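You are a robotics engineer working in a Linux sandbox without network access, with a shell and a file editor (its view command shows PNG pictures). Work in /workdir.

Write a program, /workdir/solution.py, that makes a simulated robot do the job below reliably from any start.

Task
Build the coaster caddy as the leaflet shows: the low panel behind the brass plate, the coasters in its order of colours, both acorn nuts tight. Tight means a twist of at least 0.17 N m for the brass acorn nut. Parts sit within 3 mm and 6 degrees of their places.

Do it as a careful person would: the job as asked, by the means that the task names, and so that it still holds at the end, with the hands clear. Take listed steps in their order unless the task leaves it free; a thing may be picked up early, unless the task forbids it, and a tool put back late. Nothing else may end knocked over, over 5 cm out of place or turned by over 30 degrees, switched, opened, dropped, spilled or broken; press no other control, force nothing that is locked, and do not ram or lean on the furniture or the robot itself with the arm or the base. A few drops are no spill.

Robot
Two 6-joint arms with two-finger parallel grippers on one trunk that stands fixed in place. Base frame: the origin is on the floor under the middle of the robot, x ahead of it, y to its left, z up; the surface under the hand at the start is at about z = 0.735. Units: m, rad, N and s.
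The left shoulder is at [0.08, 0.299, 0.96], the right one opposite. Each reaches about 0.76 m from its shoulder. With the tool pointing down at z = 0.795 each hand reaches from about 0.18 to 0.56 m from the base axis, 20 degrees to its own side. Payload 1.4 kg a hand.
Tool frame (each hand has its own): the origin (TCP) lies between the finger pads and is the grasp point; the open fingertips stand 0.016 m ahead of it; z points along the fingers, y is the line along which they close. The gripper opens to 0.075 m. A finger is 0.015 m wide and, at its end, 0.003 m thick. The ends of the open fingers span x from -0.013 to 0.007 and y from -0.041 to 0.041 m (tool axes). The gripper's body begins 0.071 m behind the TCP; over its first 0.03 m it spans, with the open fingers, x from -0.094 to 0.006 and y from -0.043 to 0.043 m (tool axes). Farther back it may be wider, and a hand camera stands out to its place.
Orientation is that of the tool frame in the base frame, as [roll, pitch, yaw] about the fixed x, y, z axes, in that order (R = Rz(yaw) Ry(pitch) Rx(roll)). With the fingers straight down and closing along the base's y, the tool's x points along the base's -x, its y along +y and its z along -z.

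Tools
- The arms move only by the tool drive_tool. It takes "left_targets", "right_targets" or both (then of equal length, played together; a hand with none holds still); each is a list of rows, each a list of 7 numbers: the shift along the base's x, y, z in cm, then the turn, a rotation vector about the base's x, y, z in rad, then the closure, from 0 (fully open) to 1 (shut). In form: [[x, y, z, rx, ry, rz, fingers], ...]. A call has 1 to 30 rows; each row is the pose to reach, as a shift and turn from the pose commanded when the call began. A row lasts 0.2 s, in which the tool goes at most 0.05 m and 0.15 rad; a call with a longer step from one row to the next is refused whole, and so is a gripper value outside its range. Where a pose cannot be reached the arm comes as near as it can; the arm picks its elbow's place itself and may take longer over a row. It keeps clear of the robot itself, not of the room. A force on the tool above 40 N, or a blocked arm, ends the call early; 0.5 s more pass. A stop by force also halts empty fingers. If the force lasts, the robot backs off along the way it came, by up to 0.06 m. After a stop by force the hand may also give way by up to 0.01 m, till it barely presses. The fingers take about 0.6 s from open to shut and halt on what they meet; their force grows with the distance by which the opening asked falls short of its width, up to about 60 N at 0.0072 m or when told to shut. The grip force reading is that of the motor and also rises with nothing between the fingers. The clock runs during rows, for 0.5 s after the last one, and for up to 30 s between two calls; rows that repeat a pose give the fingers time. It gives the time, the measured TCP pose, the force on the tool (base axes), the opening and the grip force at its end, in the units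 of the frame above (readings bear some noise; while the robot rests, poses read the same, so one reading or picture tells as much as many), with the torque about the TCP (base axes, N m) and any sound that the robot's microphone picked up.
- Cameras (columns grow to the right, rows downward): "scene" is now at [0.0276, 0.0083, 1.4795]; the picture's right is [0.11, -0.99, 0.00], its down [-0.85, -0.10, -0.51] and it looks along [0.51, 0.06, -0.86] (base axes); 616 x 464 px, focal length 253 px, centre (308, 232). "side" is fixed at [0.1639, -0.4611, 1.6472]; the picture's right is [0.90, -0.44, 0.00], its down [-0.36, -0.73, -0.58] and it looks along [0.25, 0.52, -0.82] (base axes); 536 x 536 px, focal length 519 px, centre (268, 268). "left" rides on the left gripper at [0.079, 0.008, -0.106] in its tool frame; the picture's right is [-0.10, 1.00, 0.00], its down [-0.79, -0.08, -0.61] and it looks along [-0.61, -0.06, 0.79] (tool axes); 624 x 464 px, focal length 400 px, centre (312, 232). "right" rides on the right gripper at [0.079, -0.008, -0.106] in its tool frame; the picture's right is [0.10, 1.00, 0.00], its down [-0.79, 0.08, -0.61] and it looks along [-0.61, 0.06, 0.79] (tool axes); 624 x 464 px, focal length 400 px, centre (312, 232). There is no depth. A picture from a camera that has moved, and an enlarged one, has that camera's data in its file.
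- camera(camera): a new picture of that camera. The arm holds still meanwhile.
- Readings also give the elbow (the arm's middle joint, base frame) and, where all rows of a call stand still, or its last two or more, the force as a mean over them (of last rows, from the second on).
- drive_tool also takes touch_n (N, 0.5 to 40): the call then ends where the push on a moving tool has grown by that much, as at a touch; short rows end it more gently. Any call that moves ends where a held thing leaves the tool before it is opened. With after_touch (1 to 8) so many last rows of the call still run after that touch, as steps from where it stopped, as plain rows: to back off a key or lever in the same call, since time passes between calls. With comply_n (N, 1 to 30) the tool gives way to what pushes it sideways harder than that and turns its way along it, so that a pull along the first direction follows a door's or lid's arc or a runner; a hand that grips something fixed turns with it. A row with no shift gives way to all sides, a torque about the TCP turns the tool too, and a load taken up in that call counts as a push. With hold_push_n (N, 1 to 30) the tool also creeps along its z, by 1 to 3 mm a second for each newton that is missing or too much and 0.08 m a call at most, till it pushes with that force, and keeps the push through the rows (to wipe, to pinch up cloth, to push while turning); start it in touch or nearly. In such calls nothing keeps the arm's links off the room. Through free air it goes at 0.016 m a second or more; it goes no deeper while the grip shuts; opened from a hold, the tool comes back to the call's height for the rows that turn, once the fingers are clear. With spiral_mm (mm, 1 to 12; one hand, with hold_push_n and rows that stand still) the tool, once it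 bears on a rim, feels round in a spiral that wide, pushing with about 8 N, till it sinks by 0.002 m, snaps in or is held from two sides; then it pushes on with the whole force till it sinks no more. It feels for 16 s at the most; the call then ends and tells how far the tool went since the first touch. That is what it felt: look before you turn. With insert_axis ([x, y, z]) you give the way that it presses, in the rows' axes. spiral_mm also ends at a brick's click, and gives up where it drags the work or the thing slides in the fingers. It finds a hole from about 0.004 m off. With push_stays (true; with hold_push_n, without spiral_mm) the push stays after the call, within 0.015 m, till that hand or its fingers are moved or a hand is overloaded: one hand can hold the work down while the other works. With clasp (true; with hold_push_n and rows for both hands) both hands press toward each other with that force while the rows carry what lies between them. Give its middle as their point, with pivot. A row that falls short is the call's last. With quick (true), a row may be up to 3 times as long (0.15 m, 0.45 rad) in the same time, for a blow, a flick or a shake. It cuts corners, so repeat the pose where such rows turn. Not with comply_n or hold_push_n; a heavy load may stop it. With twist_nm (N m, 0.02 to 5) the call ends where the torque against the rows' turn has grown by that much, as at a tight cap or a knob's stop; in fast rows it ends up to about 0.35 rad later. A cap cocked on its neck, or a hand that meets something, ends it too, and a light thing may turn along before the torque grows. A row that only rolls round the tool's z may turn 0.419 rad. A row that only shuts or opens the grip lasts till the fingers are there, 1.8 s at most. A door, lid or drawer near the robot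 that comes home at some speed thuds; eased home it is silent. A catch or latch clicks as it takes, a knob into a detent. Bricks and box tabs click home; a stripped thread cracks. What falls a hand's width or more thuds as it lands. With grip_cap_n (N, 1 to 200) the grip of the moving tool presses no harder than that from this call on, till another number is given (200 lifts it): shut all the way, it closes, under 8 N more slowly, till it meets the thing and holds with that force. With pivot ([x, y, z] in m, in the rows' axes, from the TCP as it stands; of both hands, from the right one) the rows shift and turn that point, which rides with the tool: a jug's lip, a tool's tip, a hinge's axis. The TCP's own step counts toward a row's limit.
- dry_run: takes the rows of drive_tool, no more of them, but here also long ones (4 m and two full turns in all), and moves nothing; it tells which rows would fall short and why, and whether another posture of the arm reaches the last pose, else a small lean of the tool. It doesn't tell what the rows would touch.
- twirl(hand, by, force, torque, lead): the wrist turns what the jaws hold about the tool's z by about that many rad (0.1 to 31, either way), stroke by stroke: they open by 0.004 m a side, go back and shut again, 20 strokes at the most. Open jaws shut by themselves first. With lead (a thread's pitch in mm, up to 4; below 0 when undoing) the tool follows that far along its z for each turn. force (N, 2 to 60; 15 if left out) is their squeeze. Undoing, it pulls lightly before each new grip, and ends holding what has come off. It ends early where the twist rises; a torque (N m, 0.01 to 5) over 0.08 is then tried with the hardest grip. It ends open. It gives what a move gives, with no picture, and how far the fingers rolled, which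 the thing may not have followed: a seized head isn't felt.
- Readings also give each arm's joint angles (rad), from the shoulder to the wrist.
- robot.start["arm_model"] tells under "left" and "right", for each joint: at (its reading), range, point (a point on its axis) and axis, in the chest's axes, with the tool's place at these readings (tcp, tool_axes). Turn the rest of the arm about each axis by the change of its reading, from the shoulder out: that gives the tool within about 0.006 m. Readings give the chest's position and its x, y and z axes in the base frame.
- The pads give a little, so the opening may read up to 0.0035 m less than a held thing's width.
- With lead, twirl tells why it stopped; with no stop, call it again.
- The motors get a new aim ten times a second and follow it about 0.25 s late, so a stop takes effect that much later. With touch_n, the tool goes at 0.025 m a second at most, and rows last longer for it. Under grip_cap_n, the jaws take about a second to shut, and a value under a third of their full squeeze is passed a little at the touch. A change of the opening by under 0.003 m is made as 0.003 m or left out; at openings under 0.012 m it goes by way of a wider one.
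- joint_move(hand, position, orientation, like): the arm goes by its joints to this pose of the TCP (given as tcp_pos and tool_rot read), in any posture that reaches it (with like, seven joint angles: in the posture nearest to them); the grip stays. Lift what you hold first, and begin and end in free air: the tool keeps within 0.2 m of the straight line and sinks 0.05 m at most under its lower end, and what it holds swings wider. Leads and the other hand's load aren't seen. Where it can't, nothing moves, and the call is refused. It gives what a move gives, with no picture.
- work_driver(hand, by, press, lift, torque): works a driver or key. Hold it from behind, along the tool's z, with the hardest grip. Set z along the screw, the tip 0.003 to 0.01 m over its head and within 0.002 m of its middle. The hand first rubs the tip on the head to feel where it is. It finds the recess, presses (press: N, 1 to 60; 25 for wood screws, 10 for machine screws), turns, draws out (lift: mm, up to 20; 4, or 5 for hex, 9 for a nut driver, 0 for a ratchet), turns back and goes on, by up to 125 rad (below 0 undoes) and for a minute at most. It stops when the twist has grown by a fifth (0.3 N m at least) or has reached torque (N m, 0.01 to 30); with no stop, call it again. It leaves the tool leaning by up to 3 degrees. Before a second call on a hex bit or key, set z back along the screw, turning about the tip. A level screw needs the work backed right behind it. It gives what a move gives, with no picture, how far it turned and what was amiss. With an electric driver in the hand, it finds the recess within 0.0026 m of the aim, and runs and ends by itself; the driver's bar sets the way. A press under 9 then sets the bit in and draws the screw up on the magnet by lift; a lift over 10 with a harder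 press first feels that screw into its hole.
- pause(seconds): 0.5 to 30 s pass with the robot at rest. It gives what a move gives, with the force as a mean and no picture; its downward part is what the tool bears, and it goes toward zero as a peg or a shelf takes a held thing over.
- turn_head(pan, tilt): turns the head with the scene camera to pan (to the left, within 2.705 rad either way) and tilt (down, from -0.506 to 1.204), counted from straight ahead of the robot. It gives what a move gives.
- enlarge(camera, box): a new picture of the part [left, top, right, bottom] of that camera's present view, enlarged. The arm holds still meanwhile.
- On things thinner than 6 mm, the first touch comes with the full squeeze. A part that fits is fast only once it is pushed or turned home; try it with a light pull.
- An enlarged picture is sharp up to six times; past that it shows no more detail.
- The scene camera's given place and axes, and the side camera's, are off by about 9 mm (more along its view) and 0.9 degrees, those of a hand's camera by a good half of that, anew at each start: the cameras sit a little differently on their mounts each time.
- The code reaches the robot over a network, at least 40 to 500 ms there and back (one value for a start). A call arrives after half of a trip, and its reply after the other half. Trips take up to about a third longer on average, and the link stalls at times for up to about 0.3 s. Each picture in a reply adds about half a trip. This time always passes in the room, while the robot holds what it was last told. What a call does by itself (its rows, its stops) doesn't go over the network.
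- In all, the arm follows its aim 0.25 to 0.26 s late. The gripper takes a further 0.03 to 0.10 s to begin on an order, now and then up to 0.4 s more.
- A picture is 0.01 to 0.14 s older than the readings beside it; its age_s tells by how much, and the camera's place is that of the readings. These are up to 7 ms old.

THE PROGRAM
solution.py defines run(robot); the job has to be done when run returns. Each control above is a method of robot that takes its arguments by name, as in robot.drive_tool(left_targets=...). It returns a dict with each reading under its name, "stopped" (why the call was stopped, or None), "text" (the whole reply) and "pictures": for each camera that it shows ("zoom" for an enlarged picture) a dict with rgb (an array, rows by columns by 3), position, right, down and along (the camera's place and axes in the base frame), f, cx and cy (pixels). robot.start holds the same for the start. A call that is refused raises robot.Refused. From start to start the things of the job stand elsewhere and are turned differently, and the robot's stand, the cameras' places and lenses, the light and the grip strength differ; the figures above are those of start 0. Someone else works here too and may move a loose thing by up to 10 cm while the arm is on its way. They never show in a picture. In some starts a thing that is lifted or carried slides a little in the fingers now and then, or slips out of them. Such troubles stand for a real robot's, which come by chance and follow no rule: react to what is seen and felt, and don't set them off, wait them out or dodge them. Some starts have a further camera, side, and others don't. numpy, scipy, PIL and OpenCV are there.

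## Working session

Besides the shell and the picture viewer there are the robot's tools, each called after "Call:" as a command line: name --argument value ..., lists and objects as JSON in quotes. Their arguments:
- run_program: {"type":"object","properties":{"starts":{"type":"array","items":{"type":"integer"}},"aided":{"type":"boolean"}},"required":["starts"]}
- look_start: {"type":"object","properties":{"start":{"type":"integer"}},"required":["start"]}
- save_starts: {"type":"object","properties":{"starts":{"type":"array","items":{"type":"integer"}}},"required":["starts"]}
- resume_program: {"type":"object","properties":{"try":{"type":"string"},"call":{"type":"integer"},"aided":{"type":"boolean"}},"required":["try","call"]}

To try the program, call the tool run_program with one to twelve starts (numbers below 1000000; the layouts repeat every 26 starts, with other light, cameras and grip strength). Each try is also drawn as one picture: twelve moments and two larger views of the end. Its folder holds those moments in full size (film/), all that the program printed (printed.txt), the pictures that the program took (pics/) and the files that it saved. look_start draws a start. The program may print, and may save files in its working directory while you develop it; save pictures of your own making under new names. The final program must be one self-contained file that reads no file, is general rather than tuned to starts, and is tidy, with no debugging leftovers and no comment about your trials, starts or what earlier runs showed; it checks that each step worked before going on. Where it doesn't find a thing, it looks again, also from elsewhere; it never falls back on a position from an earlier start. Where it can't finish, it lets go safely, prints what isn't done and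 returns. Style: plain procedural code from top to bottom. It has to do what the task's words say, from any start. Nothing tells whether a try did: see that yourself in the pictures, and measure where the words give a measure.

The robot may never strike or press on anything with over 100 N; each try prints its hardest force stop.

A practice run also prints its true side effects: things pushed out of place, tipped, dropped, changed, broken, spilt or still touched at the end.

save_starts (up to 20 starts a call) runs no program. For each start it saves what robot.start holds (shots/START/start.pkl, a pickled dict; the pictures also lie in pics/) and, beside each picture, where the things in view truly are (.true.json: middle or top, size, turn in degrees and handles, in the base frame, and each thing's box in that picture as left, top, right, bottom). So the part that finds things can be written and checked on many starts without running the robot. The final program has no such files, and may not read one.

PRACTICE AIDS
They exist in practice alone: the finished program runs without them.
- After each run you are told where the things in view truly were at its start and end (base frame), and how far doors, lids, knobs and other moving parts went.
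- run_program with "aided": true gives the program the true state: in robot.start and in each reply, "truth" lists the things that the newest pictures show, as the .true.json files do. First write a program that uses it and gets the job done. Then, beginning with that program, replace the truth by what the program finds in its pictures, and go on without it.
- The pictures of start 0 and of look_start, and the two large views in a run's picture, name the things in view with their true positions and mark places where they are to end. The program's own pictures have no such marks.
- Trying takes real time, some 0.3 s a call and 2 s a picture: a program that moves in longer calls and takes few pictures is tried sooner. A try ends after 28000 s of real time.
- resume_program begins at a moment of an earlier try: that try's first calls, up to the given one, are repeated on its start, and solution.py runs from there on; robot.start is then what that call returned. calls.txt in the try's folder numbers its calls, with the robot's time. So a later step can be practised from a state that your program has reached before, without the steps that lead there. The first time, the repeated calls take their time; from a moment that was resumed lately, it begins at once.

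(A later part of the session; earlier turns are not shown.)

```bash
cd /workdir; cat src/p1_shapes.py; cat dev/a3.py dev/a4.py dev/tr.sh dev/e0.py; ls runs | tail -30; ls runs/017_start58
```

```text
"""Builds the coaster caddy with both arms.

Lengths are millimetres and poses are 4 x 4 matrices. The working frame is that of the
project board: its origin lies on the middle of the mat, x away from the robot, z up.
Every thing is a model of convex solids whose edges are fitted to the pictures.
"""
import itertools
from types import SimpleNamespace as Record

import cv2
import numpy as np
from scipy.linalg import block_diag
from scipy.spatial import ConvexHull
from scipy.spatial.transform import Rotation


# ---------------------------------------------------------------- poses

def unit(v):
    return v / np.maximum(np.linalg.norm(v, axis=-1, keepdims=True), 1e-12)


def pose(position=(0, 0, 0), axes=np.eye(3)):
    T = np.eye(4)
    T[:3, :3], T[:3, 3] = axes, position
    return T


def upright(x=0, y=0, z=0, yaw=0):
    """A pose that is turned about the vertical only (degrees)."""
    return pose((x, y, z), Rotation.from_euler("z", yaw, degrees=True).as_matrix())


def tool_pose(position, yaw, pitch):
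    """Fingers down, then leaning ahead by pitch, then turned by yaw (degrees)."""
    return pose(position, Rotation.from_euler("ZY", [yaw, 180 - pitch], degrees=True).as_matrix())


def heading(T):
    """The yaw of an upright thing or of a leaning tool, in degrees."""
    return np.degrees(np.arctan2(-T[0, 1], T[1, 1]))


def inverse(T):
    return pose(-T[:3, :3].T @ T[:3, 3], T[:3, :3].T)


def apply(T, points):
    return points @ np.swapaxes(T[..., :3, :3], -1, -2) + (T[:3, 3] if T.ndim == 2 else T[:, None, :3, 3])


def motion(step):
    """The pose, or the poses, given by a shift and a rotation vector."""
    step = np.asarray(step, float)
    T = np.zeros(step.shape[:-1] + (4, 4))
    T[..., :3, :3] = Rotation.from_rotvec(step[..., 3:]).as_matrix()
    T[..., :3, 3], T[..., 3, 3] = step[..., :3], 1
    return T


def between(A, B):
    """Shift and rotation vector from pose A to pose B, in the axes of A."""
    T = inverse(A) @ B
    return np.r_[T[:3, 3], Rotation.from_matrix(T[:3, :3]).as_rotvec()]


def apart(A, B, lever=60):
    """How far two poses are apart, a turn counting by what it does at the lever's end."""
    step = between(A, B)
    return max(np.linalg.norm(step[:3]), lever * np.linalg.norm(step[3:]))


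def spread(shift, turn):
    """Covariance of a pose from its deviations in mm and degrees."""
    return np.diag(np.r_[np.ones(3) * shift, np.radians(np.ones(3) * turn)] ** 2 + 1e-12)


def place_of(thing):
    return thing.pose if thing.parent is None else place_of(thing.parent) @ thing.pose


def put(thing, T, parent):
    """Sets a thing at T, from now on riding with parent."""
    thing.parent = parent
    thing.pose = T if parent is None else inverse(place_of(parent)) @ T


def rides_with(thing, other):
    return thing is not None and (thing is other or rides_with(thing.parent, other))


# ---------------------------------------------------------------- models

(MAT, WALNUT, BRASS, PINE, TAN, RED, BLACK, GREEN, WINE, HOLE, PAPER, TABLE, FINGER, ROBOT,
 UNKNOWN, LINE) = range(16)
TOP_COLOURS = np.array([
    [165, 185, 172], [72, 58, 49], [125, 95, 33], [195, 154, 104], [150, 105, 48], [111, 59, 53],
    [55, 53, 50], [65, 92, 67], [90, 51, 45], [15, 10, 8], [194, 199, 183], [165, 135, 93],
    [50, 50, 47], [50, 50, 47], [153, 138, 110], [0, 0, 0]], float)
SIDE_COLOURS = np.array([
    [92, 74, 48], [48, 37, 27], [105, 85, 30], [97, 80, 50], [100, 70, 29], [73, 36, 29],
    [30, 26, 18], [33, 40, 21], [46, 23, 14], [15, 10, 8], [194, 199, 183], [157, 130, 93],
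    [36, 35, 29], [36, 35, 29], [153, 138, 110], [0, 0, 0]], float)

ROD_Y, ROD_TOP, ROD_STEP, FLOOR, RIB_TOP = 93.4, 157.0, 144.0, 10.0, 23.5
END_HEIGHT, SHOULDER, GROOVE_X = 125.0, 66.0, 50.6
SLOT_PITCH, HANDLE_HEIGHT, BLOCK_HEIGHT = 26.0, 12.0, 10.0
NUT_SEAT, THREAD_LENGTH, THREAD_PITCH = FLOOR + END_HEIGHT + HANDLE_HEIGHT, 6.0, 1.0


def solid(corners, material, rounding=0.5):
    """A convex solid with its face planes and, for each edge, its ends and both face normals."""
    corners = np.array(corners, float)
    hull = ConvexHull(corners)
    planes, face = np.unique(hull.equations.round(6) + 0.0, axis=0, return_inverse=True)
    face = face.ravel()
    edges = [(*corners[np.delete(hull.simplices[i], k)], planes[face[i], :3], planes[face[j], :3])
             for i, around in enumerate(hull.neighbors) for k, j in enumerate(around)
             if face[i] < face[j]]
    return Record(corners=corners, planes=planes, edges=edges, rounding=rounding,
                  materials=np.full(len(planes), material), low=corners.min(0), high=corners.max(0))


def box(xs, ys, zs, material, rounding=0.5):
    return solid(list(itertools.product(xs, ys, zs)), material, rounding)


def lifted(outline, axis, level):
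    return np.insert(np.array(outline, float), axis, level, axis=1)


def prism(outline, axis, levels, material, rounding=0.5):
    return solid(np.concatenate([lifted(outline, axis, h) for h in levels]), material, rounding)


def circle(radius, count, centre=(0, 0)):
    angles = (np.arange(count) + 0.5) * 2 * np.pi / count
    return centre + radius * np.c_[np.cos(angles), np.sin(angles)]


def painted(outline, axis, level, facing, inner, outer):
    """The border of a patch of colour on a face."""
    points, normal = lifted(outline, axis, level), np.eye(3)[axis] * facing
    if np.cross(points[1] - points[0], points[2] - points[1]) @ normal < 0:
        points = points[::-1]
    return [(a, b, normal, inner, outer) for a, b in zip(points, np.roll(points, -1, 0))]


def depth_in(solids, points):
    """How far each point lies outside the nearest solid; below zero inside."""
    return np.min([(points @ s.planes[:, :3].T + s.planes[:, 3]).max(1) for s in solids], axis=0)


def shape(solids, marks=(), plain=(), length=5.0):
    """A model: its solids, and its edges and marks cut into short pieces. Plain solids give none."""
    lines = [(a, b, n1, n2, s.rounding, -1, -1) for s in solids for a, b, n1, n2 in s.edges]
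    lines += [(np.array(a), np.array(b), n, n, 0, inner, outer) for a, b, n, inner, outer in marks]
    rows = []
    for a, b, *rest in lines:
        count = max(1, round(np.linalg.norm(b - a) / length))
        rows += [np.hstack([a + (b - a) * (k + 0.5) / count, (b - a) / (2 * count), *rest])
                 for k in range(count)]
    rows, every = np.reshape(rows, (-1, 15)), [*solids, *plain]
    middle, n1, n2 = rows[:, :3], rows[:, 6:9], rows[:, 9:12]
    cosine = (n1 * n2).sum(1, keepdims=True)
    over = [middle + 0.3 * (a + unit(a * cosine - b)) for a, b in ((n1, n2), (n2, n1))]
    rows = rows[(rows[:, 13] >= 0) | (np.minimum(*[depth_in(every, p) for p in over]) > 0)]
    corners = np.concatenate([s.corners for s in every])
    return Record(solids=every, low=corners.min(0), high=corners.max(0), middle=rows[:, :3],
                  half=rows[:, 3:6], n1=rows[:, 6:9], n2=rows[:, 9:12], rounding=rows[:, 12:13],
                  paint=rows[:, 13:15].astype(int))


def board_shape():
    """The cutting mat with its grid, back rail, label and the holders of the parts."""
    solids = [box((-175, 175), (-370, 370), (-9, 0), MAT, 0),
              box((168.7, 175), (-370, 370), (0, 23.8), PINE, 0)]
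    for s in (-1, 1):
        solids += [box((5.4, 74.6), (y + s * 4.1, y + s * 9.4), (0, 15.5), PINE, 0)
                   for y in 150 + 37 * np.arange(6)]
        solids += [box((-4.8, 64.8), (y + s * 9, y + s * 14.6), (0, 13.5), PINE, 0) for y in (-170, -240)]
        solids += [box((x + s * 4.3, x + s * 9.5), (185.4, 304.6), (0, 11.3), PINE, 0) for x in (-45, -100)]
        solids += [box((-114.8, -65.2), (s * 60 - 214.8, s * 60 - 205.2), (0, BLOCK_HEIGHT), PINE, 0)]
    xs, ys, up = -167.49 + 25.39 * np.arange(13), -353.85 + 25.41 * np.arange(29), np.eye(3)[2]
    grid = [((x, ys[0], 0), (x, ys[-1], 0), up, LINE, MAT) for x in xs]
    grid += [((xs[0], y, 0), (160, y, 0), up, LINE, MAT) for y in ys]
    return shape(solids, grid, [box((-165, -131), (-76, 76), (-1, 0.3), PAPER),
                                box((-200, 300), (-450, 450), (-40, -9), TABLE)], length=8)


def base_shape():
    sides = [-84.5, *[(k - 2.5) * SLOT_PITCH + s * 3.7 for k in range(6) for s in (-1, 1)], 84.5]
    solids = [box((-62, 62), (-112, 112), (0, FLOOR), WALNUT, 2)]
    solids += [box((-45.5, 45.5), sides[k:k + 2], (FLOOR, RIB_TOP), WALNUT, 0.1) for k in range(0, 14, 2)]
    solids += [prism(circle(2.92, 16, (0, y)), 2, (FLOOR, ROD_TOP), BRASS, 0.8) for y in (-ROD_Y, ROD_Y)]
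    return shape(solids, plain=[box((-63.5, -62), (-30, 30), (1, FLOOR), BRASS)])


def end_shape():
    """Grooves on the +y face, star on the -y face."""
    top = [(-43.2, SHOULDER), (43.2, SHOULDER), (16.2, END_HEIGHT), (-16.2, END_HEIGHT)]
    solids = [prism(top, 1, (-8, 8), WALNUT, 2.7), box((-47.3, 47.3), (-8, 8), (0, SHOULDER), WALNUT, 1.4),
              prism(circle(26.45, 24, (0, 48)), 1, (-8.6, -8), TAN, 0.1)]
    for s in (-1, 1):
        solids += [box((s * 47.3, s * 53.9), (-8, 3.4), (0, SHOULDER), WALNUT, 1.4),
                   box((s * 53.9, s * 60), (-8, 8), (0, SHOULDER), WALNUT, 1.4)]
    return shape(solids, painted(circle(3.68, 10), 2, END_HEIGHT, 1, HOLE, WALNUT))


def panel_shape(height):
    sheet = box((-3, 3), (-89.5, 89.5), (0, height), TAN, 1.2)
    sheet.materials[np.abs(sheet.planes[:, 0]) < 0.5] = WINE
    return shape([sheet])


def coaster_shape(colour):
    outline = [(32 * sx + 13 * np.cos(a), 45 + 32 * sz + 13 * np.sin(a))
               for k, (sx, sz) in enumerate([(1, 1), (-1, 1), (-1, -1), (1, -1)])
               for a in (k + np.linspace(0, 1, 5)) * np.pi / 2]
    rings = [line for s in (-1, 1) for radius, inner, outer in ((34.4, TAN, colour), (30.8, colour, TAN))
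             for line in painted(circle(radius, 36, (0, 45)), 1, 3 * s, s, inner, outer)]
    return shape([prism(outline, 1, (-3, 3), colour, 0.9)], rings)


def handle_shape():
    solids = [box((-13, 13), ys, (0, HANDLE_HEIGHT), material, 0.5)
              for ys, material in (((-108, -58.7), WALNUT), ((-58.7, 58.7), RED), ((58.7, 108), WALNUT))]
    return shape(solids, [line for y in (-ROD_Y, ROD_Y)
                          for line in painted(circle(4.17, 10, (0, y)), 2, HANDLE_HEIGHT, 1, HOLE, WALNUT)])


def nut_shape():
    profile = [(11.8, 0), (12.35, 0.6), (12.35, 10.6), (11.6, 11.9), (10.4, 14.9), (7.9, 17.4), (4.8, 19), (2, 19.7)]
    return shape([solid(np.concatenate([lifted(circle(r, 24), 2, z) for r, z in profile]), BRASS, 0)])


# Sections of a finger in the tool frame: z, x of its near and far edge, y of its outer and inner face.
FINGER_SECTIONS = np.array([
    [15.0, 5.42, -5.13, 2.91, 0.09], [7.2, 5.47, -13.38, 4.31, 0.19], [-5.8, 5.46, -23.88, 6.6, 0.39],
    [-12.8, 5.81, -30.49, 7.72, 0.94], [-19.8, 5.96, -36.56, 10.52, 1.29], [-27.8, 5.98, -44.1, 13.87, 1.86],
    [-37.8, 5.97, -55, 18.09, 1], [-47.8, 5.86, -75, 22.4, 1], [-71, 6, -88, 30, 1]])


def finger_shape(side):
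    cuts = [[(near, side * outer, z), (near, side * inner, z), (far, side * inner, z)]
            for z, near, far, outer, inner in FINGER_SECTIONS]
    slabs = [solid(a + b, FINGER, 0) for a, b in zip(cuts, cuts[1:])]
    return shape(slabs[:6], plain=slabs[6:], length=2.5)


def gripper_shape():
    return shape([], plain=[box((-94, 6), (-43, 43), (-101, -71), ROBOT),
                            prism(circle(32, 8, (-44, 0)), 2, (-200, -101), ROBOT),
                            box((-15, 60), (-8, 8), (-140, -120), ROBOT)])


def link_shape(length):
    return shape([], plain=[prism(circle(45, 8), 2, (-35, length + 35), ROBOT)])


def new_thing(name, model, T=np.eye(4), parent=None):
    return Record(name=name, shape=model, pose=T, home=T, parent=parent)


def kit():
    """The board and the parts that it has holders for."""
    end = end_shape()
    things = [new_thing("board", board_shape()), new_thing("base", base_shape()),
              new_thing("right end", end, upright(30, -240)), new_thing("left end", end, upright(30, -170)),
              new_thing("tall panel", panel_shape(64), upright(-45, 245)),
              new_thing("low panel", panel_shape(36), upright(-100, 245)),
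              new_thing("handle", handle_shape(), upright(-90, -210, BLOCK_HEIGHT))]
    things += [new_thing(f"coaster {k}", coaster_shape(BLACK), upright(40, 150 + 37 * k)) for k in range(6)]
    return {thing.name: thing for thing in things}
"""anomalies per run: python3 a3.py 017"""
import re,glob,sys
for fn in sorted(glob.glob(f'../runs/{sys.argv[1]}_start*/trace.txt')):
    L=open(fn).read().split('\n'); out=[];cur='';n0=0;takes={};mz=[];lastmz=[];off=[];blocks=0
    for l in L:
        m=re.match(r'\[(\d+)\] (.*)',l)
        if not m:
            z=re.search(r'Mz([-0-9.]+)',l)
            if z: lastmz.append(float(z.group(1)))
            if 'stopped' in l and 'torque' not in l: out.append('STOP@'+l.split()[0]+l[l.index('stopped'):][:60])
            continue
        n,t=int(m.group(1)),m.group(2)
        if t.startswith('PLAN'): cur=t[5:].split(' r at')[0].split(' l at')[0]; cur=''.join(w[0] for w in cur.split())
        if t.startswith('TAKE'):
            n0=n;takes[cur]=takes.get(cur,0)+1
            if 'False' in t: out.append(f'{cur}:take-fail@{n}')
        if t.startswith('ENTER') and n-n0>(20 if cur in('re','le','h') else 15): out.append(f'{cur}:enter{n-n0}@{n}')
        if t.startswith('INSERT') and 'False' in t or t.startswith(('SLIDE_IN','NO WATCH','PUT_ASIDE','ENTER False','STEP False')): out.append(f'{cur}:{t[:9]}@{n}')
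        if t.startswith('SNAP'): out.append(f'{cur}:snap{"G" if "grip" in t else ""}@{n}')
        if t.startswith('LOOK_FOR') and 'True' in t and cur: out.append(f'{cur}:found@{n}')
        if t.startswith('WRENCH True'): mz.append(lastmz[-1])
        if t.startswith('FITTED'): off.append(float(t.split()[-1]))
    print(fn.split('/')[2],' '.join(out),{k:v for k,v in takes.items() if v>1+(k=='le')} or '','Mz',mz,'off',max(off,default=0))
import re,glob,sys,numpy as np
rows={}
for fn in sorted(glob.glob(f'../runs/{sys.argv[1]}_start*/trace.txt')):
    L=open(fn).read().split('\n');last=[];arm=''
    for l in L:
        m=re.search(r'PLAN (.*) ([lr]) at .*pitch (\S+) goal \[.*\] (\S+) cost',l)
        if m: arm=m.group(2)+m.group(3);yaw=float(m.group(4))
        m=re.search(r'-> .*rel \[(.*?)\]',l)
        if m: last=[float(x) for x in m.group(1).split()]
        m=re.search(r'INSERT (.*) True \[(.*?)\]',l)
        if m:
            v=np.array([float(x) for x in m.group(2).split()]);s=1 if abs(yaw)<90 else -1
            h={'coaster':45,'panel':25,'end':62}.get(m.group(1).split()[-1],0)
            mid=lambda v:(v[0]+h*np.radians(v[4]),v[1]-h*np.radians(v[3]))
            rows.setdefault(m.group(1),[]).append((s*mid(last)[0],s*mid(v)[0],s*mid(v)[1],v[2],last[2],arm))
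for k,r in rows.items():
    a=np.array([x[:5] for x in r]);print(k[:16].ljust(16),'before x',a[:,0].mean().round(1),a[:,0].std().round(1),'z',a[:,4].mean().round(1),'after x',' '.join('%.1f'%x for x in a[:,1]),'| y %.1f %.1f z %.1f %.1f'%(a[:,2].mean(),a[:,2].std(),a[:,3].mean(),a[:,3].std()),r[-1][5])
#!/bin/bash
# tr.sh RUN FROM TO [width]
awk -v a=$2 -v b=$3 '{ if (match($0,/^\[[0-9]+\]/)) n=substr($0,2,RLENGTH-2)+0; else if (match($0,/^  #[0-9]+/)) n=substr($0,4,RLENGTH-3)+0; if (n>=a && n<=b) print }' /workdir/runs/$1/trace.txt | sed -E "s/\{'grip_cap_n': 200\}//; s/  +/ /g; s/\[ /[/g" | cut -c1-${4:-170}
015_start17
015_start2
015_start24
015_start4
015_start5
016_start53
016_start55
016_start58
016_start59
016_start60
016_start61
016_start62
016_start63
016_start64
016_start67
016_start69
016_start76
017_start53
017_start58
017_start62
017_start80
017_start81
017_start82
017_start83
017_start84
017_start85
017_start86
017_start87
017_start88
018_start86
calls.txt
film
film.png
log.pkl
o_0034.jpg
o_0035.jpg
o_0036.jpg
o_0037.jpg
o_0040.jpg
o_0049.jpg
o_0053.jpg
o_0061.jpg
o_0066.jpg
o_0073.jpg
o_0079.jpg
o_0083.jpg
o_0091.jpg
o_0100.jpg
o_0110.jpg
o_0114.jpg
o_0121.jpg
o_0127.jpg
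o_0133.jpg
o_0139.jpg
o_0143.jpg
o_0152.jpg
o_0161.jpg
o_0171.jpg
o_0175.jpg
o_0182.jpg
o_0188.jpg
o_0193.jpg
o_0203.jpg
o_0207.jpg
o_0214.jpg
o_0220.jpg
o_0224.jpg
o_0234.jpg
o_0238.jpg
o_0246.jpg
o_0250.jpg
o_0259.jpg
o_0263.jpg
o_0271.jpg
o_0275.jpg
o_0285.jpg
o_0289.jpg
o_0298.jpg
o_0302.jpg
o_0312.jpg
o_0316.jpg
o_0324.jpg
o_0328.jpg
o_0337.jpg
o_0341.jpg
o_0350.jpg
o_0354.jpg
o_0363.jpg
o_0367.jpg
o_0376.jpg
o_0381.jpg
o_0391.jpg
o_0395.jpg
o_0402.jpg
o_0406.jpg
o_0412.jpg
o_0418.jpg
o_0423.jpg
o_0427.jpg
o_0432.jpg
o_0436.jpg
o_0441.jpg
o_0447.jpg
o_0451.jpg
o_0460.jpg
o_0463.jpg
o_0473.jpg
o_0477.jpg
o_0485.jpg
o_0489.jpg
o_0497.jpg
o_0502.jpg
o_0507.jpg
o_0512.jpg
o_0517.jpg
o_0522.jpg
o_0527.jpg
o_0532.jpg
o_0537.jpg
o_0542.jpg
o_0547.jpg
o_0552.jpg
o_0557.jpg
o_0562.jpg
o_0567.jpg
o_0572.jpg
o_0590.jpg
o_0594.jpg
o_0602.jpg
o_0605.jpg
o_0614.jpg
o_0618.jpg
o_0623.jpg
o_0629.jpg
o_0638.jpg
o_0643.jpg
o_0651.jpg
o_0656.jpg
o_0661.jpg
o_0666.jpg
o_0671.jpg
o_0676.jpg
o_0681.jpg
o_0686.jpg
o_0691.jpg
o_0696.jpg
o_0701.jpg
o_0706.jpg
o_0711.jpg
o_0716.jpg
o_0721.jpg
o_0726.jpg
o_0737.jpg
o_0740.jpg
o_0741.jpg
o_0742.jpg
o_0744.jpg
pics
printed.txt
solution.py
start.pkl
state_0037_ready.pkl
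state_0079_right_end.pkl
state_0139_left_end.pkl
state_0188_tall_panel.pkl
state_0220_low_panel.pkl
state_0246_first_black_coaster.pkl
state_0271_second_black_coaster.pkl
state_0298_first_green_coaster.pkl
state_0324_second_green_coaster.pkl
state_0350_first_burgundy_coaster.pkl
state_0376_second_burgundy_coaster.pkl
state_0447_handle.pkl
state_0485_right_nut.pkl
state_0591_tight_right_nut.pkl
state_0638_left_nut.pkl
state_0738_tight_left_nut.pkl
trace.txt
```

```bash
cd /workdir; cat src/p3_arms.py src/p5_looking.py; cat dev/e0.py dev/ed.py; cat summ.py | head -30
```

```text
# ---------------------------------------------------------------- the arms and their errors

JOINT_LOW = np.array([-2.583, -1.536, 0.035, -1.536, 0.035, -2.059])
JOINT_HIGH = np.array([3.019, 2.059, 3.054, 1.536, 3.107, 2.059])
JOINT_POINTS = np.array([[0, 0, -40.9], [20, 0, 0], [20, 0, 264], [-40, 0, 509], [-40, 0, 583], [-40, 0, 583]])
LINK_MASSES = np.array([1.2, 1.0, 0.4, 0.3, 0.7])
UPPER_ARM, FOREARM, FOREARM_BEND, WRIST = 264.0, np.hypot(60, 245), np.arctan2(-60, 245), 74.0
TOOL_LENGTH, TOOL_ASIDE, FULL_GAP = 166.3, 44.0, 75.0

# What makes a hand lie elsewhere than it is read, as parts of one vector that the pictures refine:
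# the joints' zero, sag and backlash, the arm's stand, the tool's seat, and a rest that soon passes.
OFFSET, SAG, LASH, STAND, TOOL, REST = [slice(6 * k, 6 * k + 6) for k in range(6)]
USUAL_ERRORS = np.radians([0] * 6 + [0, 0.04, 0.16, 0.6, 0.6, 0.6] + [0.11] * 6 + [0] * 18)
REST_SPREAD = np.radians([0.05, 0.04, 0.04, 0.06, 0.08, 0.08])
ERROR_SPREAD = np.r_[np.radians([2.5] * 6 + [0, 0.05, 0.1, 0.4, 0.4, 0.4] + [0.04] * 6), [15, 15, 8],
                     np.radians([0.7, 0.7, 1.2]), [1] * 3, np.radians([0.4] * 3), REST_SPREAD]
ERROR_DRIFT = np.r_[np.radians([0.01] * 6), [0] * 12, [0.03] * 3, [0] * 15]


class Unfinished(Exception):
    """A step of the job did not work."""


class Slipped(Exception):
    """A load has left the fingers."""


def chain(side, joints):
    """Points and axes of the joints, and the tool's pose, in the frame of the shoulder."""
    axes = np.array([[0, 0, -side], [0, 1, 0], [0, 1, 0], [0, 1, 0], [-side, 0, 0], [0, 1, 0]], float)
    turns, points, T = Rotation.from_rotvec(axes * joints[:, None]).as_matrix(), JOINT_POINTS.copy(), np.eye(4)
    for k, point in enumerate(JOINT_POINTS):
        points[k], axes[k] = apply(T, point), T[:3, :3] @ axes[k]
        T = T @ pose(point - turns[k] @ point, turns[k])
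    home = pose((TOOL_ASIDE - 40, -side * TOOL_LENGTH, 583), [[1, 0, 0], [0, 0, -side], [0, side, 0]])
    return points, axes, T @ home


def solve_joints(side, T):
    """The joints that put the tool at T in the frame of the shoulder, or None."""
    wrist = T[:3, 3] - TOOL_LENGTH * T[:3, 2] - TOOL_ASIDE * T[:3, 0]
    bearing = np.arctan2(wrist[1], wrist[0])
    ahead = np.cos(bearing) * T[0, 2] + np.sin(bearing) * T[1, 2]
    aside = np.cos(bearing) * T[1, 2] - np.sin(bearing) * T[0, 2]
    lean = np.arctan2(ahead, T[2, 2]) % (2 * np.pi)
    out, up = np.hypot(*wrist[:2]) - 20 - WRIST * np.sin(lean), wrist[2] - WRIST * np.cos(lean)
    cosine = (out ** 2 + up ** 2 - UPPER_ARM ** 2 - FOREARM ** 2) / (2 * UPPER_ARM * FOREARM)
    if abs(cosine) > 1:
        return None
    bend = np.arccos(cosine)
    shoulder = np.arctan2(out, up) - np.arctan2(FOREARM * np.sin(bend), UPPER_ARM + FOREARM * cosine)
    elbow = bend - FOREARM_BEND
    joints = np.array([-side * bearing, shoulder, elbow, lean - shoulder - elbow,
                       np.arccos(np.clip(-side * aside, -1, 1)), 0])
    roll = chain(side, joints)[2][:3, :3].T @ T[:3, :3]
    joints[5] = -side * np.arctan2(roll[1, 0], roll[0, 0])
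    return joints


def gravity_torques(side, joints):
    points, axes, T = chain(side, joints)
    centres = np.r_[(points[1:4] + points[2:5]) / 2, [points[4], apply(T, np.array([-30, 0, -100]))]]
    carried = LINK_MASSES * (np.arange(5) >= np.arange(6)[:, None] - 1)
    levers = (carried[..., None] * (centres - points[:, None])).sum(1) / 1000
    return 9.8 * (axes[:, 1] * levers[:, 0] - axes[:, 0] * levers[:, 1])


def lag_after(arm, change, torques):
    """On which side of its backlash each link stands after the motors have turned by change."""
    dragged = np.clip(arm.lag - change / np.maximum(arm.errors[LASH], 5e-4), -1, 1)
    return np.where(np.abs(torques) > 0.08, np.sign(torques), dragged)


def joint_errors(arm, joints, lag=None):
    return (arm.errors[OFFSET] + arm.errors[REST] + arm.errors[SAG] * gravity_torques(arm.side, joints)
            + arm.errors[LASH] * (arm.lag if lag is None else lag))


def true_chain(arm, joints):
    """Where the joints and the hand really are at these joint readings."""
    points, axes, T = chain(arm.side, joints + joint_errors(arm, joints))
    stand = arm.stand @ motion(arm.errors[STAND])
    return apply(stand, points), axes @ stand[:3, :3].T, stand @ T @ motion(arm.errors[TOOL])


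def joints_for(arm, T):
    """The joint readings at which the hand is really at T, or None if that is out of reach."""
    stand = arm.stand @ motion(arm.errors[STAND])
    real = solve_joints(arm.side, inverse(stand) @ T @ inverse(motion(arm.errors[TOOL])))
    if real is None:
        return None
    joints = real - joint_errors(arm, real - arm.errors[OFFSET])
    lag = lag_after(arm, 6 * (joints - arm.joints), gravity_torques(arm.side, joints))
    joints = real - joint_errors(arm, joints, lag)
    return joints if joint_room(joints) > 0.01 else None


def joint_room(joints):
    """How far the arm is from the nearest joint stop or from being stretched out."""
    return min((joints - JOINT_LOW).min(), (JOINT_HIGH - joints).min(), (joints[2] + FOREARM_BEND - 0.25) / 3)


def error_slopes(arm):
    """How the hand moves, in its own axes, for a change in each of the errors."""
    points, axes, T = true_chain(arm, arm.joints)
    stand = arm.stand @ motion(arm.errors[STAND])
    joints = np.r_[np.cross(axes, T[:3, 3] - points).T, axes.T]
    shifted = np.r_[stand[:3, :3], np.zeros((3, 3))]
    turned = np.r_[np.cross(stand[:3, :3].T, T[:3, 3] - stand[:3, 3]).T, stand[:3, :3]]
    own = np.kron(np.eye(2), T[:3, :3].T)
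    joints, sag = own @ joints, gravity_torques(arm.side, arm.joints)
    return np.c_[joints, joints * sag, joints * arm.lag, own @ shifted, own @ turned, np.eye(6), joints]


def hand_covariance(arm):
    H = error_slopes(arm)
    return H @ arm.doubt @ H.T + spread(0.1, 0.02)


def learn_errors(arm, covariance):
    """Kalman update of the arm's errors from its hand's fitted pose and that pose's covariance."""
    before = arm.errors
    for _ in range(3):
        H, expected = error_slopes(arm), hand_covariance(arm)
        gain = arm.doubt @ H.T @ np.linalg.inv(expected)
        arm.errors = before + gain @ (between(true_chain(arm, arm.joints)[2], arm.hand.pose)
                                      + H @ (arm.errors - before))
    arm.doubt = arm.doubt - gain @ (expected - covariance) @ gain.T + np.diag(ERROR_DRIFT ** 2)


def camera_pose(picture):
    axes = np.array([picture["right"], picture["down"], picture["along"]]).T
    return pose(1000 * np.array(picture["position"]), Rotation.from_matrix(axes).as_matrix())


def read_tool(reply, name):
    return pose(1000 * np.array(reply[name + "_tcp_pos"]),
                Rotation.from_euler("xyz", reply[name + "_tool_rot"]).as_matrix())


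def new_arm(start, name, side):
    shoulder = pose(1000 * np.array(start["chest position"]) + (60, 300 * side, 0))
    hand = new_thing(name + " hand", gripper_shape())
    mount = inverse(read_tool(start, name)) @ camera_pose(start["pictures"][name])
    return Record(name=name, side=side, shoulder=shoulder, stand=shoulder, hand=hand, errors=USUAL_ERRORS,
                  doubt=np.diag(ERROR_SPREAD ** 2), eye=new_thing(name + " eye", None, mount, hand),
                  fingers=[new_thing(f"{name} finger {s}", finger_shape(s), parent=hand) for s in (-1, 1)],
                  links=[new_thing(f"{name} link {k}", link_shape(length))
                         for k, length in enumerate((UPPER_ARM, FOREARM, WRIST))]
                  + [new_thing(name + " camera", shape([], plain=[box((68, 98), (-22, 22), (-135, -100), ROBOT)]),
                               parent=hand)],
                  grip=new_thing(name + " grip", None, parent=hand), load=None, opening=FULL_GAP,
                  joints=np.zeros(6), lag=np.zeros(6), command=read_tool(start, name))


def follow(arm, joints):
    """Brings the arm's model to these joint readings."""
    kept = np.ones(len(arm.errors))
    kept[REST] = np.exp(-np.abs(joints - arm.joints) / 0.02)
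    arm.errors, arm.doubt = arm.errors * kept, arm.doubt * np.outer(kept, kept)
    arm.doubt[REST, REST] += np.diag((1 - kept[REST] ** 2) * REST_SPREAD ** 2)
    arm.lag = lag_after(arm, joints - arm.joints, gravity_torques(arm.side, joints))
    points, axes, arm.hand.pose = true_chain(arm, joints)
    arm.joints = joints
    for link, a, b, axis in zip(arm.links, points[1:4], points[2:5], axes[1:4]):
        link.pose = pose(a, np.c_[axis, np.cross(unit(b - a), axis), unit(b - a)])


def take_readings(cell, reply):
    for arm in cell.arms:
        arm.read = read_tool(reply, arm.name)
        arm.gap, arm.twist = 1000 * reply[arm.name + "_finger_gap"], reply[arm.name + "_ft_torque"][2]
        joints = solve_joints(arm.side, inverse(arm.shoulder) @ arm.read)
        follow(arm, np.delete(reply[arm.name + "_joint angles"], 2) if joints is None else joints)
        for s, finger in zip((-1, 1), arm.fingers):
            finger.pose = pose((0, s * arm.gap / 2, 0))


def rows_for(arm, targets):
    """Rows of drive_tool for tool poses as the robot reads them."""
    turns = Rotation.from_matrix([T[:3, :3] @ arm.command[:3, :3].T for T in targets]).as_rotvec()
    closure = float(np.clip(1 - arm.opening / FULL_GAP, 0, 1))
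    return [[*map(float, (T[:3, 3] - arm.command[:3, 3]) / 10), *map(float, turn), closure]
            for T, turn in zip(targets, turns)]


def as_read(arm, joints):
    return arm.shoulder @ chain(arm.side, joints)[2]


def drive(cell, arm, targets, touching=False, **options):
    """Sends the tool through poses as the robot reads them. Tells whether it got to the last one.

    The next move counts from where the tool came to rest, which makes up for sag and friction.
    After a move that ends touching something, it counts from where the tool was sent.
    """
    for first in range(0, len(targets), 30):
        some = targets[first:first + 30]
        reply = cell.robot.drive_tool(**{arm.name + "_targets": rows_for(arm, some)}, **options)
        short = reply["stopped"] or "out of reach" in reply["text"]
        for T in some[:-1]:
            passed = solve_joints(arm.side, inverse(arm.shoulder) @ T)
            if not short and passed is not None and np.linalg.norm(T[:3, 3] - some[-1][:3, 3]) > 5:
                follow(arm, passed)
        take_readings(cell, reply)
        arm.command = arm.read if short or not touching and first + 30 >= len(targets) else some[-1]
        if short and arm.load:
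            take_readings(cell, cell.robot.pause(seconds=1))
        if any(holder.load and holder.gap < 2 for holder in cell.arms):
            raise Slipped
        if short:
            return False
    return True


# ---------------------------------------------------------------- measuring with all cameras

IN_PLACE = spread((0.6, 0.6, 0.3), (0.4, 0.4, 0.6))
IN_HAND = spread((0.8, 0.15, 0.8), (0.15, 0.8, 0.15))
AFTER_SLIDE = spread((2, 0.15, 2), (0.15, 2, 0.15))
ALONG_PADS = np.array([1, 0, 1, 0, 1, 0])
BASE_DRIFT = spread((0.7, 0.7, 0.01), (0.01, 0.01, 0.4))
HEAD_DRIFT = spread(0.3, 0.03)
SEEN, RECOGNISED = 0.35, 0.5  # the share of a thing's edges that confirms it, and that tells it from others


def raised(T, height):
    return pose((0, 0, height)) @ T


def extent(thing, T=None):
    """The corners of the box around a thing, where it is or at T."""
    return apply(place_of(thing) if T is None else T, corners_of(thing.shape.low, thing.shape.high))


def riders(cell, frame):
    return [t for t in cell.things.values() if rides_with(t, frame)]


def refine(cell, views, loose=()):
    """Fits the hands, the base and the loose frames to the views, and learns from it."""
    arms = [arm for arm in cell.arms if arm.load or any(view.eye is arm.eye for view in views)]
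    free = [(cell.things["base"], BASE_DRIFT), (cell.overview.eye, HEAD_DRIFT), *loose]
    free += [(arm.hand, hand_covariance(arm)) for arm in arms]
    found = fit(views, everything(cell), list(cell.things.values()), free, first_reach=10)
    for arm in arms:
        learn_errors(arm, found.covariance[arm.hand.name])
    return found


def tally(found, things):
    """How many edge pieces of these things were found, and how many should show."""
    return sum(found.count[t.name] * found.share[t.name] for t in things), sum(found.count[t.name] for t in things)


def is_seen(found, things, share=SEEN):
    good, count = tally(found, things)
    return count >= 12 and good > share * count


def peaks(steps, scores, count, gap):
    """The steps that score best, each at least gap away from the others."""
    best = []
    while len(best) < count and scores.max() > 0.05:
        best.append(steps[scores.argmax()])
        scores = scores * (np.linalg.norm((steps - best[-1]) * np.repeat([1, 40], 3), axis=1) > gap)
    return best


def snap(cell, views, frame, steps, doubt, found):
    """Where what rides with a frame matches poorly, moves the frame by a step that matches clearly better."""
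    things, own, start = everything(cell), riders(cell, frame), frame.pose
    good, count = tally(found, own)
    if good > 0.88 * count:
        return False
    trials = [((good + 8) / max(count, 1) + 0.04, start)]
    for step in peaks(steps, sum(sweep(view, things, own, frame, steps, 1.5) for view in views), 5, 5):
        frame.pose = start @ motion(step)
        good, shown = tally(fit(views, things, own, [(frame, doubt)], rounds=5, first_reach=6), own)
        trials.append((good / max(count, shown, 12), frame.pose))
    frame.pose = max(trials, key=lambda trial: trial[0])[1]
    return frame.pose is not start


def pictures(cell, arms, points):
    """A view from each of these hands, and one of the points from the head."""
    return [hand_view(cell, arm) for arm in arms] + [scene_view(cell, points)]


def information(cell, eye, frames):
    """How much a picture from a hand's camera would tell about the frames."""
    view = Record(f=400.0, eye=eye, centre=np.array([311.5, 231.5]), size=np.array([624, 464]))
    things = everything(cell)
    e = expected_edges(view, things, [t for t in cell.things.values() if t.name != "board"])
    J = edge_slopes(view, e, things, frames) * np.minimum(e.contrast, 0.6)[:, None]
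    return J.T @ J / (1 + len(J) / 400)


def viewpoints(cell, arm, poses, point):
    """Where the other hand best sees how this arm's load stands to the base, clear of its poses."""
    watcher, was = other_arm(cell, arm), [(a.hand, a.hand.pose) for a in cell.arms]
    busy = np.concatenate([arm_spheres(arm, joints, hand_spheres(30, arm.load))
                           for joints in [arm.joints, *[joints_for(arm, T) for T in poses]] if joints is not None])
    arm.hand.pose = poses[0]
    frames = [arm.grip, arm.hand, watcher.hand]
    known = information(cell, arm.eye, frames) + np.linalg.inv(block_diag(IN_HAND, *[spread(0.7, 0.15)] * 2))
    lever = apply(inverse(poses[0]), np.array(point, float))
    slopes = np.r_[np.c_[np.eye(3), np.cross(np.eye(3), lever).T], np.c_[np.zeros((3, 3)), 50 * np.eye(3)]]
    slopes, options = np.c_[slopes, slopes, np.zeros((6, 6))], []
    for yaw, pitch in itertools.product(range(-120, 31, 15), (10, 25, 40)):
        for distance in (220, 270, 330, 400):
            T = looking_at(watcher, point, yaw * watcher.side, pitch, distance)
            joints = joints_for(watcher, T)
            if joints is None or joint_room(joints) < 0.05:
                continue
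            spheres = arm_spheres(watcher, joints, hand_spheres(FULL_GAP))
            if room_between(spheres, busy) > ARM_ROOM + 10 and room_to_things(spheres, obstacles(cell)) > 20:
                watcher.hand.pose = T
                doubt = slopes @ np.linalg.inv(known + information(cell, watcher.eye, frames)) @ slopes.T
                options.append((np.sqrt(np.trace(doubt)) + 0.02 * np.abs(joints - watcher.joints).max(), T))
                break
    for hand, T in was:
        hand.pose = T
    return [T for _, T in sorted(options, key=lambda option: option[0])]


def watch(cell, arm, poses, point):
    """Brings the other hand to where it sees the point. Returns the hands that look on."""
    watcher = other_arm(cell, arm)
    watcher.opening = FULL_GAP
    if any(travel(cell, watcher, T) for T in viewpoints(cell, arm, poses, point)[:4]):
        return [arm, watcher]
    park(cell, watcher)
    return [arm]


# ---------------------------------------------------------------- searching

def leeway(thing):
    """The steps by which a standing thing may be off its supposed place, and its doubt after the best one."""
    thin = thing.shape.high - thing.shape.low < 10
    turns = [span(9 * thin[1], 3), span(9 * thin[0], 3), span(0 if "nut" in thing.name else 6, 3)]
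    doubt = spread((2, 2, 0.1), (0.2 + thin[1], 0.2 + thin[0], 2))
    return grid_steps(span(12, 2), span(12, 2), [0], *turns), doubt


def look_at(cell, arms, thing):
    """Measures a thing that stands free. Tells whether it is still there."""
    views, was, (steps, doubt) = pictures(cell, arms, extent(thing)), thing.pose, leeway(thing)
    found = refine(cell, views, [(thing, doubt)])
    there, fitted = is_seen(found, [thing]), thing.pose
    if thing.parent is None and snap(cell, views, thing, steps, doubt, found):
        if is_possible(cell, thing) and is_seen(refine(cell, views, [(thing, doubt)]), [thing], RECOGNISED):
            return True
    thing.pose = fitted if there else was
    return there


def outlooks(cell, point):
    """Views of the mat around a point: from the head, then from each hand in turn."""
    for arm in cell.arms:
        park(cell, arm)
    yield scene_view(cell, corners_of(point - (130, 130, 0), point + (130, 130, 130)))
    for y in (-200, 200):
        yield scene_view(cell, corners_of((-190, y - 200, 0), (190, y + 200, 50)))
    for arm in sorted(cell.arms, key=lambda arm: -arm.side * point[1]):
        for yaw in (-25, 25, -75):
            if travel(cell, arm, looking_at(arm, point + (0, 0, 30), yaw * arm.side, 25, 350)):
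                yield hand_view(cell, arm)
        park(cell, arm)


def recognise(cell, thing, view, steps, doubt):
    """Tells whether the view shows a thing about where it has been put, and fits it there."""
    own = riders(cell, thing)
    found = fit([view], everything(cell), own, [(thing, doubt)])
    if snap(cell, [view], thing, steps, doubt, found):
        found = fit([view], everything(cell), own, [(thing, doubt)])
    return is_seen(found, own, RECOGNISED)


def room_around(cell, thing, points):
    return room_to_things(np.c_[points, np.zeros(len(points))], obstacles(cell, *riders(cell, thing)))


def is_possible(cell, thing):
    """Tells whether a thing would stand clear of the others where it has been put."""
    edges = thing.shape.middle
    return (room_around(cell, thing, apply(thing.pose, (edges + edges.mean(0)) / 2)) > -1
            and room_around(cell, thing, apply(raised(thing.pose, 4), edges)) > -2.5)


def likely_places(cell, thing, view, level):
    """The poses at this level over the mat at which a standing thing would best match the view."""
    own, T = riders(cell, thing), place_of(thing)
    mat = new_thing("mat", shape([], plain=[box((-900, 900), (-900, 900), (-9, 0), MAT)]))
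    seen = cast(view, pixel_grid(np.zeros(2), view.size, 400), [mat]).point[:, :2].clip((-175, -370), (175, 370))
    centre, reach = (seen.max(0) + seen.min(0)) / 2, np.ptp(seen, axis=0) / 2
    middle = cast(view, view.size[None] * (0.5, 0.35), [mat]).point[0, :2].clip((-175, -370), (175, 370))
    put(thing, upright(*middle, level, heading(T)), None)
    steps = grid_steps(span(reach[0], 3), span(reach[1], 3), yaw=span(0 if "nut" in thing.name else 42, 6))
    steps[:, :3] = (steps[:, :3] + (*(centre - middle), 0)) @ thing.pose[:3, :3]
    return [thing.pose @ motion(step) for step in peaks(steps, sweep(view, [*own, mat], own, thing, steps, 2), 8, 20)]


def look_for(cell, thing, view, seats=()):
    """Tells whether a view shows a thing: on or over one of the seats, where it was, or anywhere on the mat."""
    was, parent = place_of(thing), thing.parent
    for seat in seats:
        put(thing, seat, cell.things["base"])
        way = handling(thing.name)
        if recognise(cell, thing, view, grid_steps(z=np.arange(0, way.mouth, 2)), 2 * way.play):
            return True
    put(thing, was, parent)
    levels = (BLOCK_HEIGHT, 0) if thing.name == "handle" else (0,)
    for T in ([] if parent else [was]) + [T for level in levels for T in likely_places(cell, thing, view, level)]:
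        put(thing, T, None)
        if recognise(cell, thing, view, *leeway(thing)) and is_possible(cell, thing):
            return True
    put(thing, was, parent)
    return False


def find(cell, thing, seats=()):
    """Looks for a thing from one place after another."""
    for view in outlooks(cell, place_of(thing)[:3, 3] * (1, 1, 0)):
        refine(cell, [view])
        if look_for(cell, thing, view, seats):
            return
    raise Unfinished(f"the {thing.name} is nowhere to be seen standing on the board")


def name_coasters(cell):
    """Tells the coasters in the rack apart: the two reddest are burgundy, the two greenest green."""
    coasters = [cell.things.pop(f"coaster {k}") for k in range(6)]
    view = scene_view(cell, np.concatenate([extent(coaster) for coaster in coasters]))
    pixels = pixel_grid(np.zeros(2), view.size - 1, 30000)
    owner = cast(view, pixels, coasters + everything(cell)).owner
    redness = tones(view.image)[pixels[:, 1].astype(int), pixels[:, 0].astype(int), 1]
    if min((owner == k).sum() for k in range(6)) < 20:
        raise Unfinished("the coasters' colours cannot be seen")
    ranks = np.argsort([np.median(redness[owner == k]) for k in range(6)]).reshape(3, 2)
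    for pair, colour, code in zip(ranks, ("green", "black", "burgundy"), (GREEN, BLACK, WINE)):
        for which, k in zip(("first", "second"), sorted(pair)):
            name = f"{which} {colour} coaster"
            cell.things[name] = new_thing(name, coaster_shape(code), coasters[k].pose)


def find_nuts(cell):
    for name in ("right nut", "left nut"):
        cell.things[name] = new_thing(name, nut_shape(), upright(z=-100))
        find(cell, cell.things[name])
def sub(fn,a,b,cnt=1):
    fn='/workdir/src/'+[f for f in __import__('os').listdir('/workdir/src') if f.startswith(fn)][0] if not fn.startswith('/') else fn
    s=open(fn).read()
    assert a in s,(fn,a)
    open(fn,'w').write(s.replace(a,b,cnt))
def fun(fn,name,new):
    """replace the top-level function name by new text"""
    import re
    fn='/workdir/src/'+[f for f in __import__('os').listdir('/workdir/src') if f.startswith(fn)][0]
    s=open(fn).read()
    m=re.search(r'^def '+name+r'\(.*?(?=^\S(?<!\))|\Z)',s[:],re.S|re.M)
    i=s.index('def '+name+'(') if s.startswith('def '+name+'(') else s.index('\ndef '+name+'(')+1
    m=re.compile(r'\n\n\n(?=\S)').search(s,i)
    j=m.start()+1 if m else len(s)
    new=new.strip('\n')
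    open(fn,'w').write(s[:i]+new+'\n'+s[j:] if new else s[:i-2]+s[j:])
import json,glob,pickle
for s in range(40):
    th={}
    allt=[]
    for c in ['scene','left','right','side']:
        try: t=json.load(open(f'shots/{s}/pics/000_{c}.true.json'))['things']
        except: continue
        for x in t:
            k=(x['name'],tuple(x['centre']))
            if k not in th: th[k]=x
    st=pickle.load(open(f'shots/{s}/start.pkl','rb'))
    print('==',s,list(st['pictures']),st['left_tcp_pos'],st['right_tcp_pos'],st['chest position'],st['head pan, tilt'])
    if s<4 or s==26:
      for k,x in sorted(th.items()):
        print('   ',x['name'],x['centre'],x['size'],x['yaw'],x['tilt'],{a:b for a,b in x.items() if a not in('name','centre','size','yaw','tilt','box','foot_top_z')})
    else:
      for k,x in sorted(th.items()):
        if x['name'] in('caddy base','caddy handle'): print('   ',x['name'],x['centre'],x['size'],x['yaw'])
```

```bash
cd /workdir; ls runs/017_start58 | grep -v '^o_\|^state' ; cat runs/017_start58/printed.txt; cd dev; python3 a4.py 017; python3 a3.py 017
```

```text
calls.txt
film
film.png
log.pkl
pics
printed.txt
solution.py
start.pkl
trace.txt
The caddy is built and both nuts are tight.
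right end        before x -0.4 0.3 z 0.9 after x -0.2 -0.2 -0.1 -0.5 -0.3 -0.5 -0.3 0.4 -0.5 -0.4 -0.8 -0.4 | y -0.3 0.3 z 0.1 0.1 r40
left end         before x -0.1 0.3 z 0.8 after x -0.0 -0.2 -0.5 -0.4 -0.7 -0.1 -0.5 0.2 -0.5 -0.3 0.1 | y 0.2 0.4 z 0.3 0.1 l50
tall panel       before x 0.1 0.3 z 1.3 after x 0.1 -0.3 0.5 0.4 -0.1 -0.2 0.1 -0.2 0.0 0.2 -0.5 | y 0.0 0.5 z 0.1 0.2 r50
low panel        before x 0.1 0.3 z 5.6 after x 0.4 -0.4 -0.7 -0.1 -0.4 0.1 0.2 -0.0 -0.6 0.0 -0.4 | y 0.2 1.0 z 0.4 0.1 r45
first black coas before x -0.1 0.4 z 1.5 after x -0.9 -1.0 -0.7 -0.0 0.9 0.1 0.4 1.2 0.6 -0.5 0.4 | y 0.1 0.3 z -0.0 0.2 l55
second black coa before x 0.1 0.4 z 1.4 after x 0.5 1.0 1.1 1.3 0.4 0.7 0.2 0.5 2.1 1.0 0.3 | y 0.2 0.3 z -0.6 0.4 l40
first green coas before x 0.0 0.4 z 1.5 after x 0.8 -0.5 0.4 -0.5 0.1 -0.3 1.0 0.1 0.5 -0.7 -0.6 | y 0.0 0.3 z -0.0 0.3 l55
second green coa before x 0.2 0.3 z 1.5 after x -0.1 0.7 0.4 0.9 0.8 1.5 0.1 0.4 1.6 -0.6 1.0 | y 0.0 0.3 z -0.3 0.2 l40
first burgundy c before x 0.1 0.4 z 1.5 after x -0.1 0.1 2.4 0.9 0.2 1.0 0.5 -0.8 -0.2 0.5 0.3 | y 0.0 0.4 z -0.7 0.7 l55
second burgundy  before x 0.0 0.3 z 1.5 after x 1.2 -0.1 0.5 0.5 0.3 0.3 0.1 0.6 -0.3 0.3 -0.0 | y -0.0 0.3 z -0.7 0.3 l55
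handle           before x -0.1 0.3 z 1.5 after x -0.4 -0.7 -0.6 0.1 -0.3 -0.3 -0.5 0.1 -0.0 -0.8 -0.9 | y 0.1 0.5 z 0.1 0.2 r-30
right nut        before x -0.4 0.5 z -0.4 after x -0.0 -0.5 -0.4 -0.3 -0.2 -0.5 -0.7 -0.2 0.4 -0.1 -0.6 | y -0.0 0.2 z -0.4 0.1 r25
left nut         before x -0.3 0.4 z -0.5 after x -1.1 -0.7 0.0 0.4 0.6 -0.3 -0.3 0.4 -0.8 -0.9 -0.8 | y 0.1 0.9 z -0.4 0.2 r35
017_start53 fbc:found@333 {'fbc': 2, 'sbc': 2, 'ln': 2} Mz [0.42, 0.37] off 1.62
017_start58 le:snapG@121 STOP@#456stopped in row 6 (right hand): the held thing left the tool; rn:found@460 STOP@#598stopped in row 6 (right hand): the held thing left the tool; ln:found@602 ln:enter23@632 {'tp': 2, 'fbc': 2, 'sbc': 2} Mz [0.39, 0.35] off 2.24
017_start62 tp:snapG@159 {'tp': 2, 'fbc': 2, 'sbc': 2} Mz [0.54, 0.33] off 2.41
017_start80 rn:take-fail@405 rn:found@407 {'tp': 2, 'fbc': 2, 'sbc': 2, 'rn': 2} Mz [0.38, 0.42] off 1.55
017_start81  {'tp': 2, 'fbc': 2, 'sbc': 2} Mz [0.41, 0.38] off 1.62
017_start82  {'tp': 2, 'fbc': 2, 'sbc': 2} Mz [0.37, 0.42] off 1.72
017_start83 tp:enter17@171 {'tp': 2, 'fbc': 2, 'sbc': 2} Mz [0.41, 0.38] off 1.77
017_start84  {'tp': 2, 'fbc': 2, 'sbc': 2} Mz [0.39, 0.43] off 1.25
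017_start85 re:snapG@61 fbc:snapG@233 rn:take-fail@412 rn:found@414 {'tp': 2, 'fbc': 2, 'sbc': 2, 'rn': 2} Mz [0.42, 0.37] off 2.14
017_start86 STOP@#43stopped in row 10 (right hand): the held thing left the tool re:found@47 le:snapG@131 le:snapG@137 le:snapG@143 le:SLIDE_IN @169 le:INSERT le@171 le:enter74@182 le:snapG@200 le:snapG@206 le:snapG@212 le:STEP Fals@238 le:INSERT le@240 le:PUT_ASIDE@241 le:PUT_ASIDE@241  Mz [] off 0.58
017_start87 ln:take-fail@549 ln:found@551 ln:enter17@576 {'fbc': 2, 'sbc': 2, 'ln': 3} Mz [0.43, 0.39] off 1.57
017_start88 rn:enter17@427 {'tp': 2, 'fbc': 2, 'sbc': 2} Mz [0.34, 0.45] off 1.1
```

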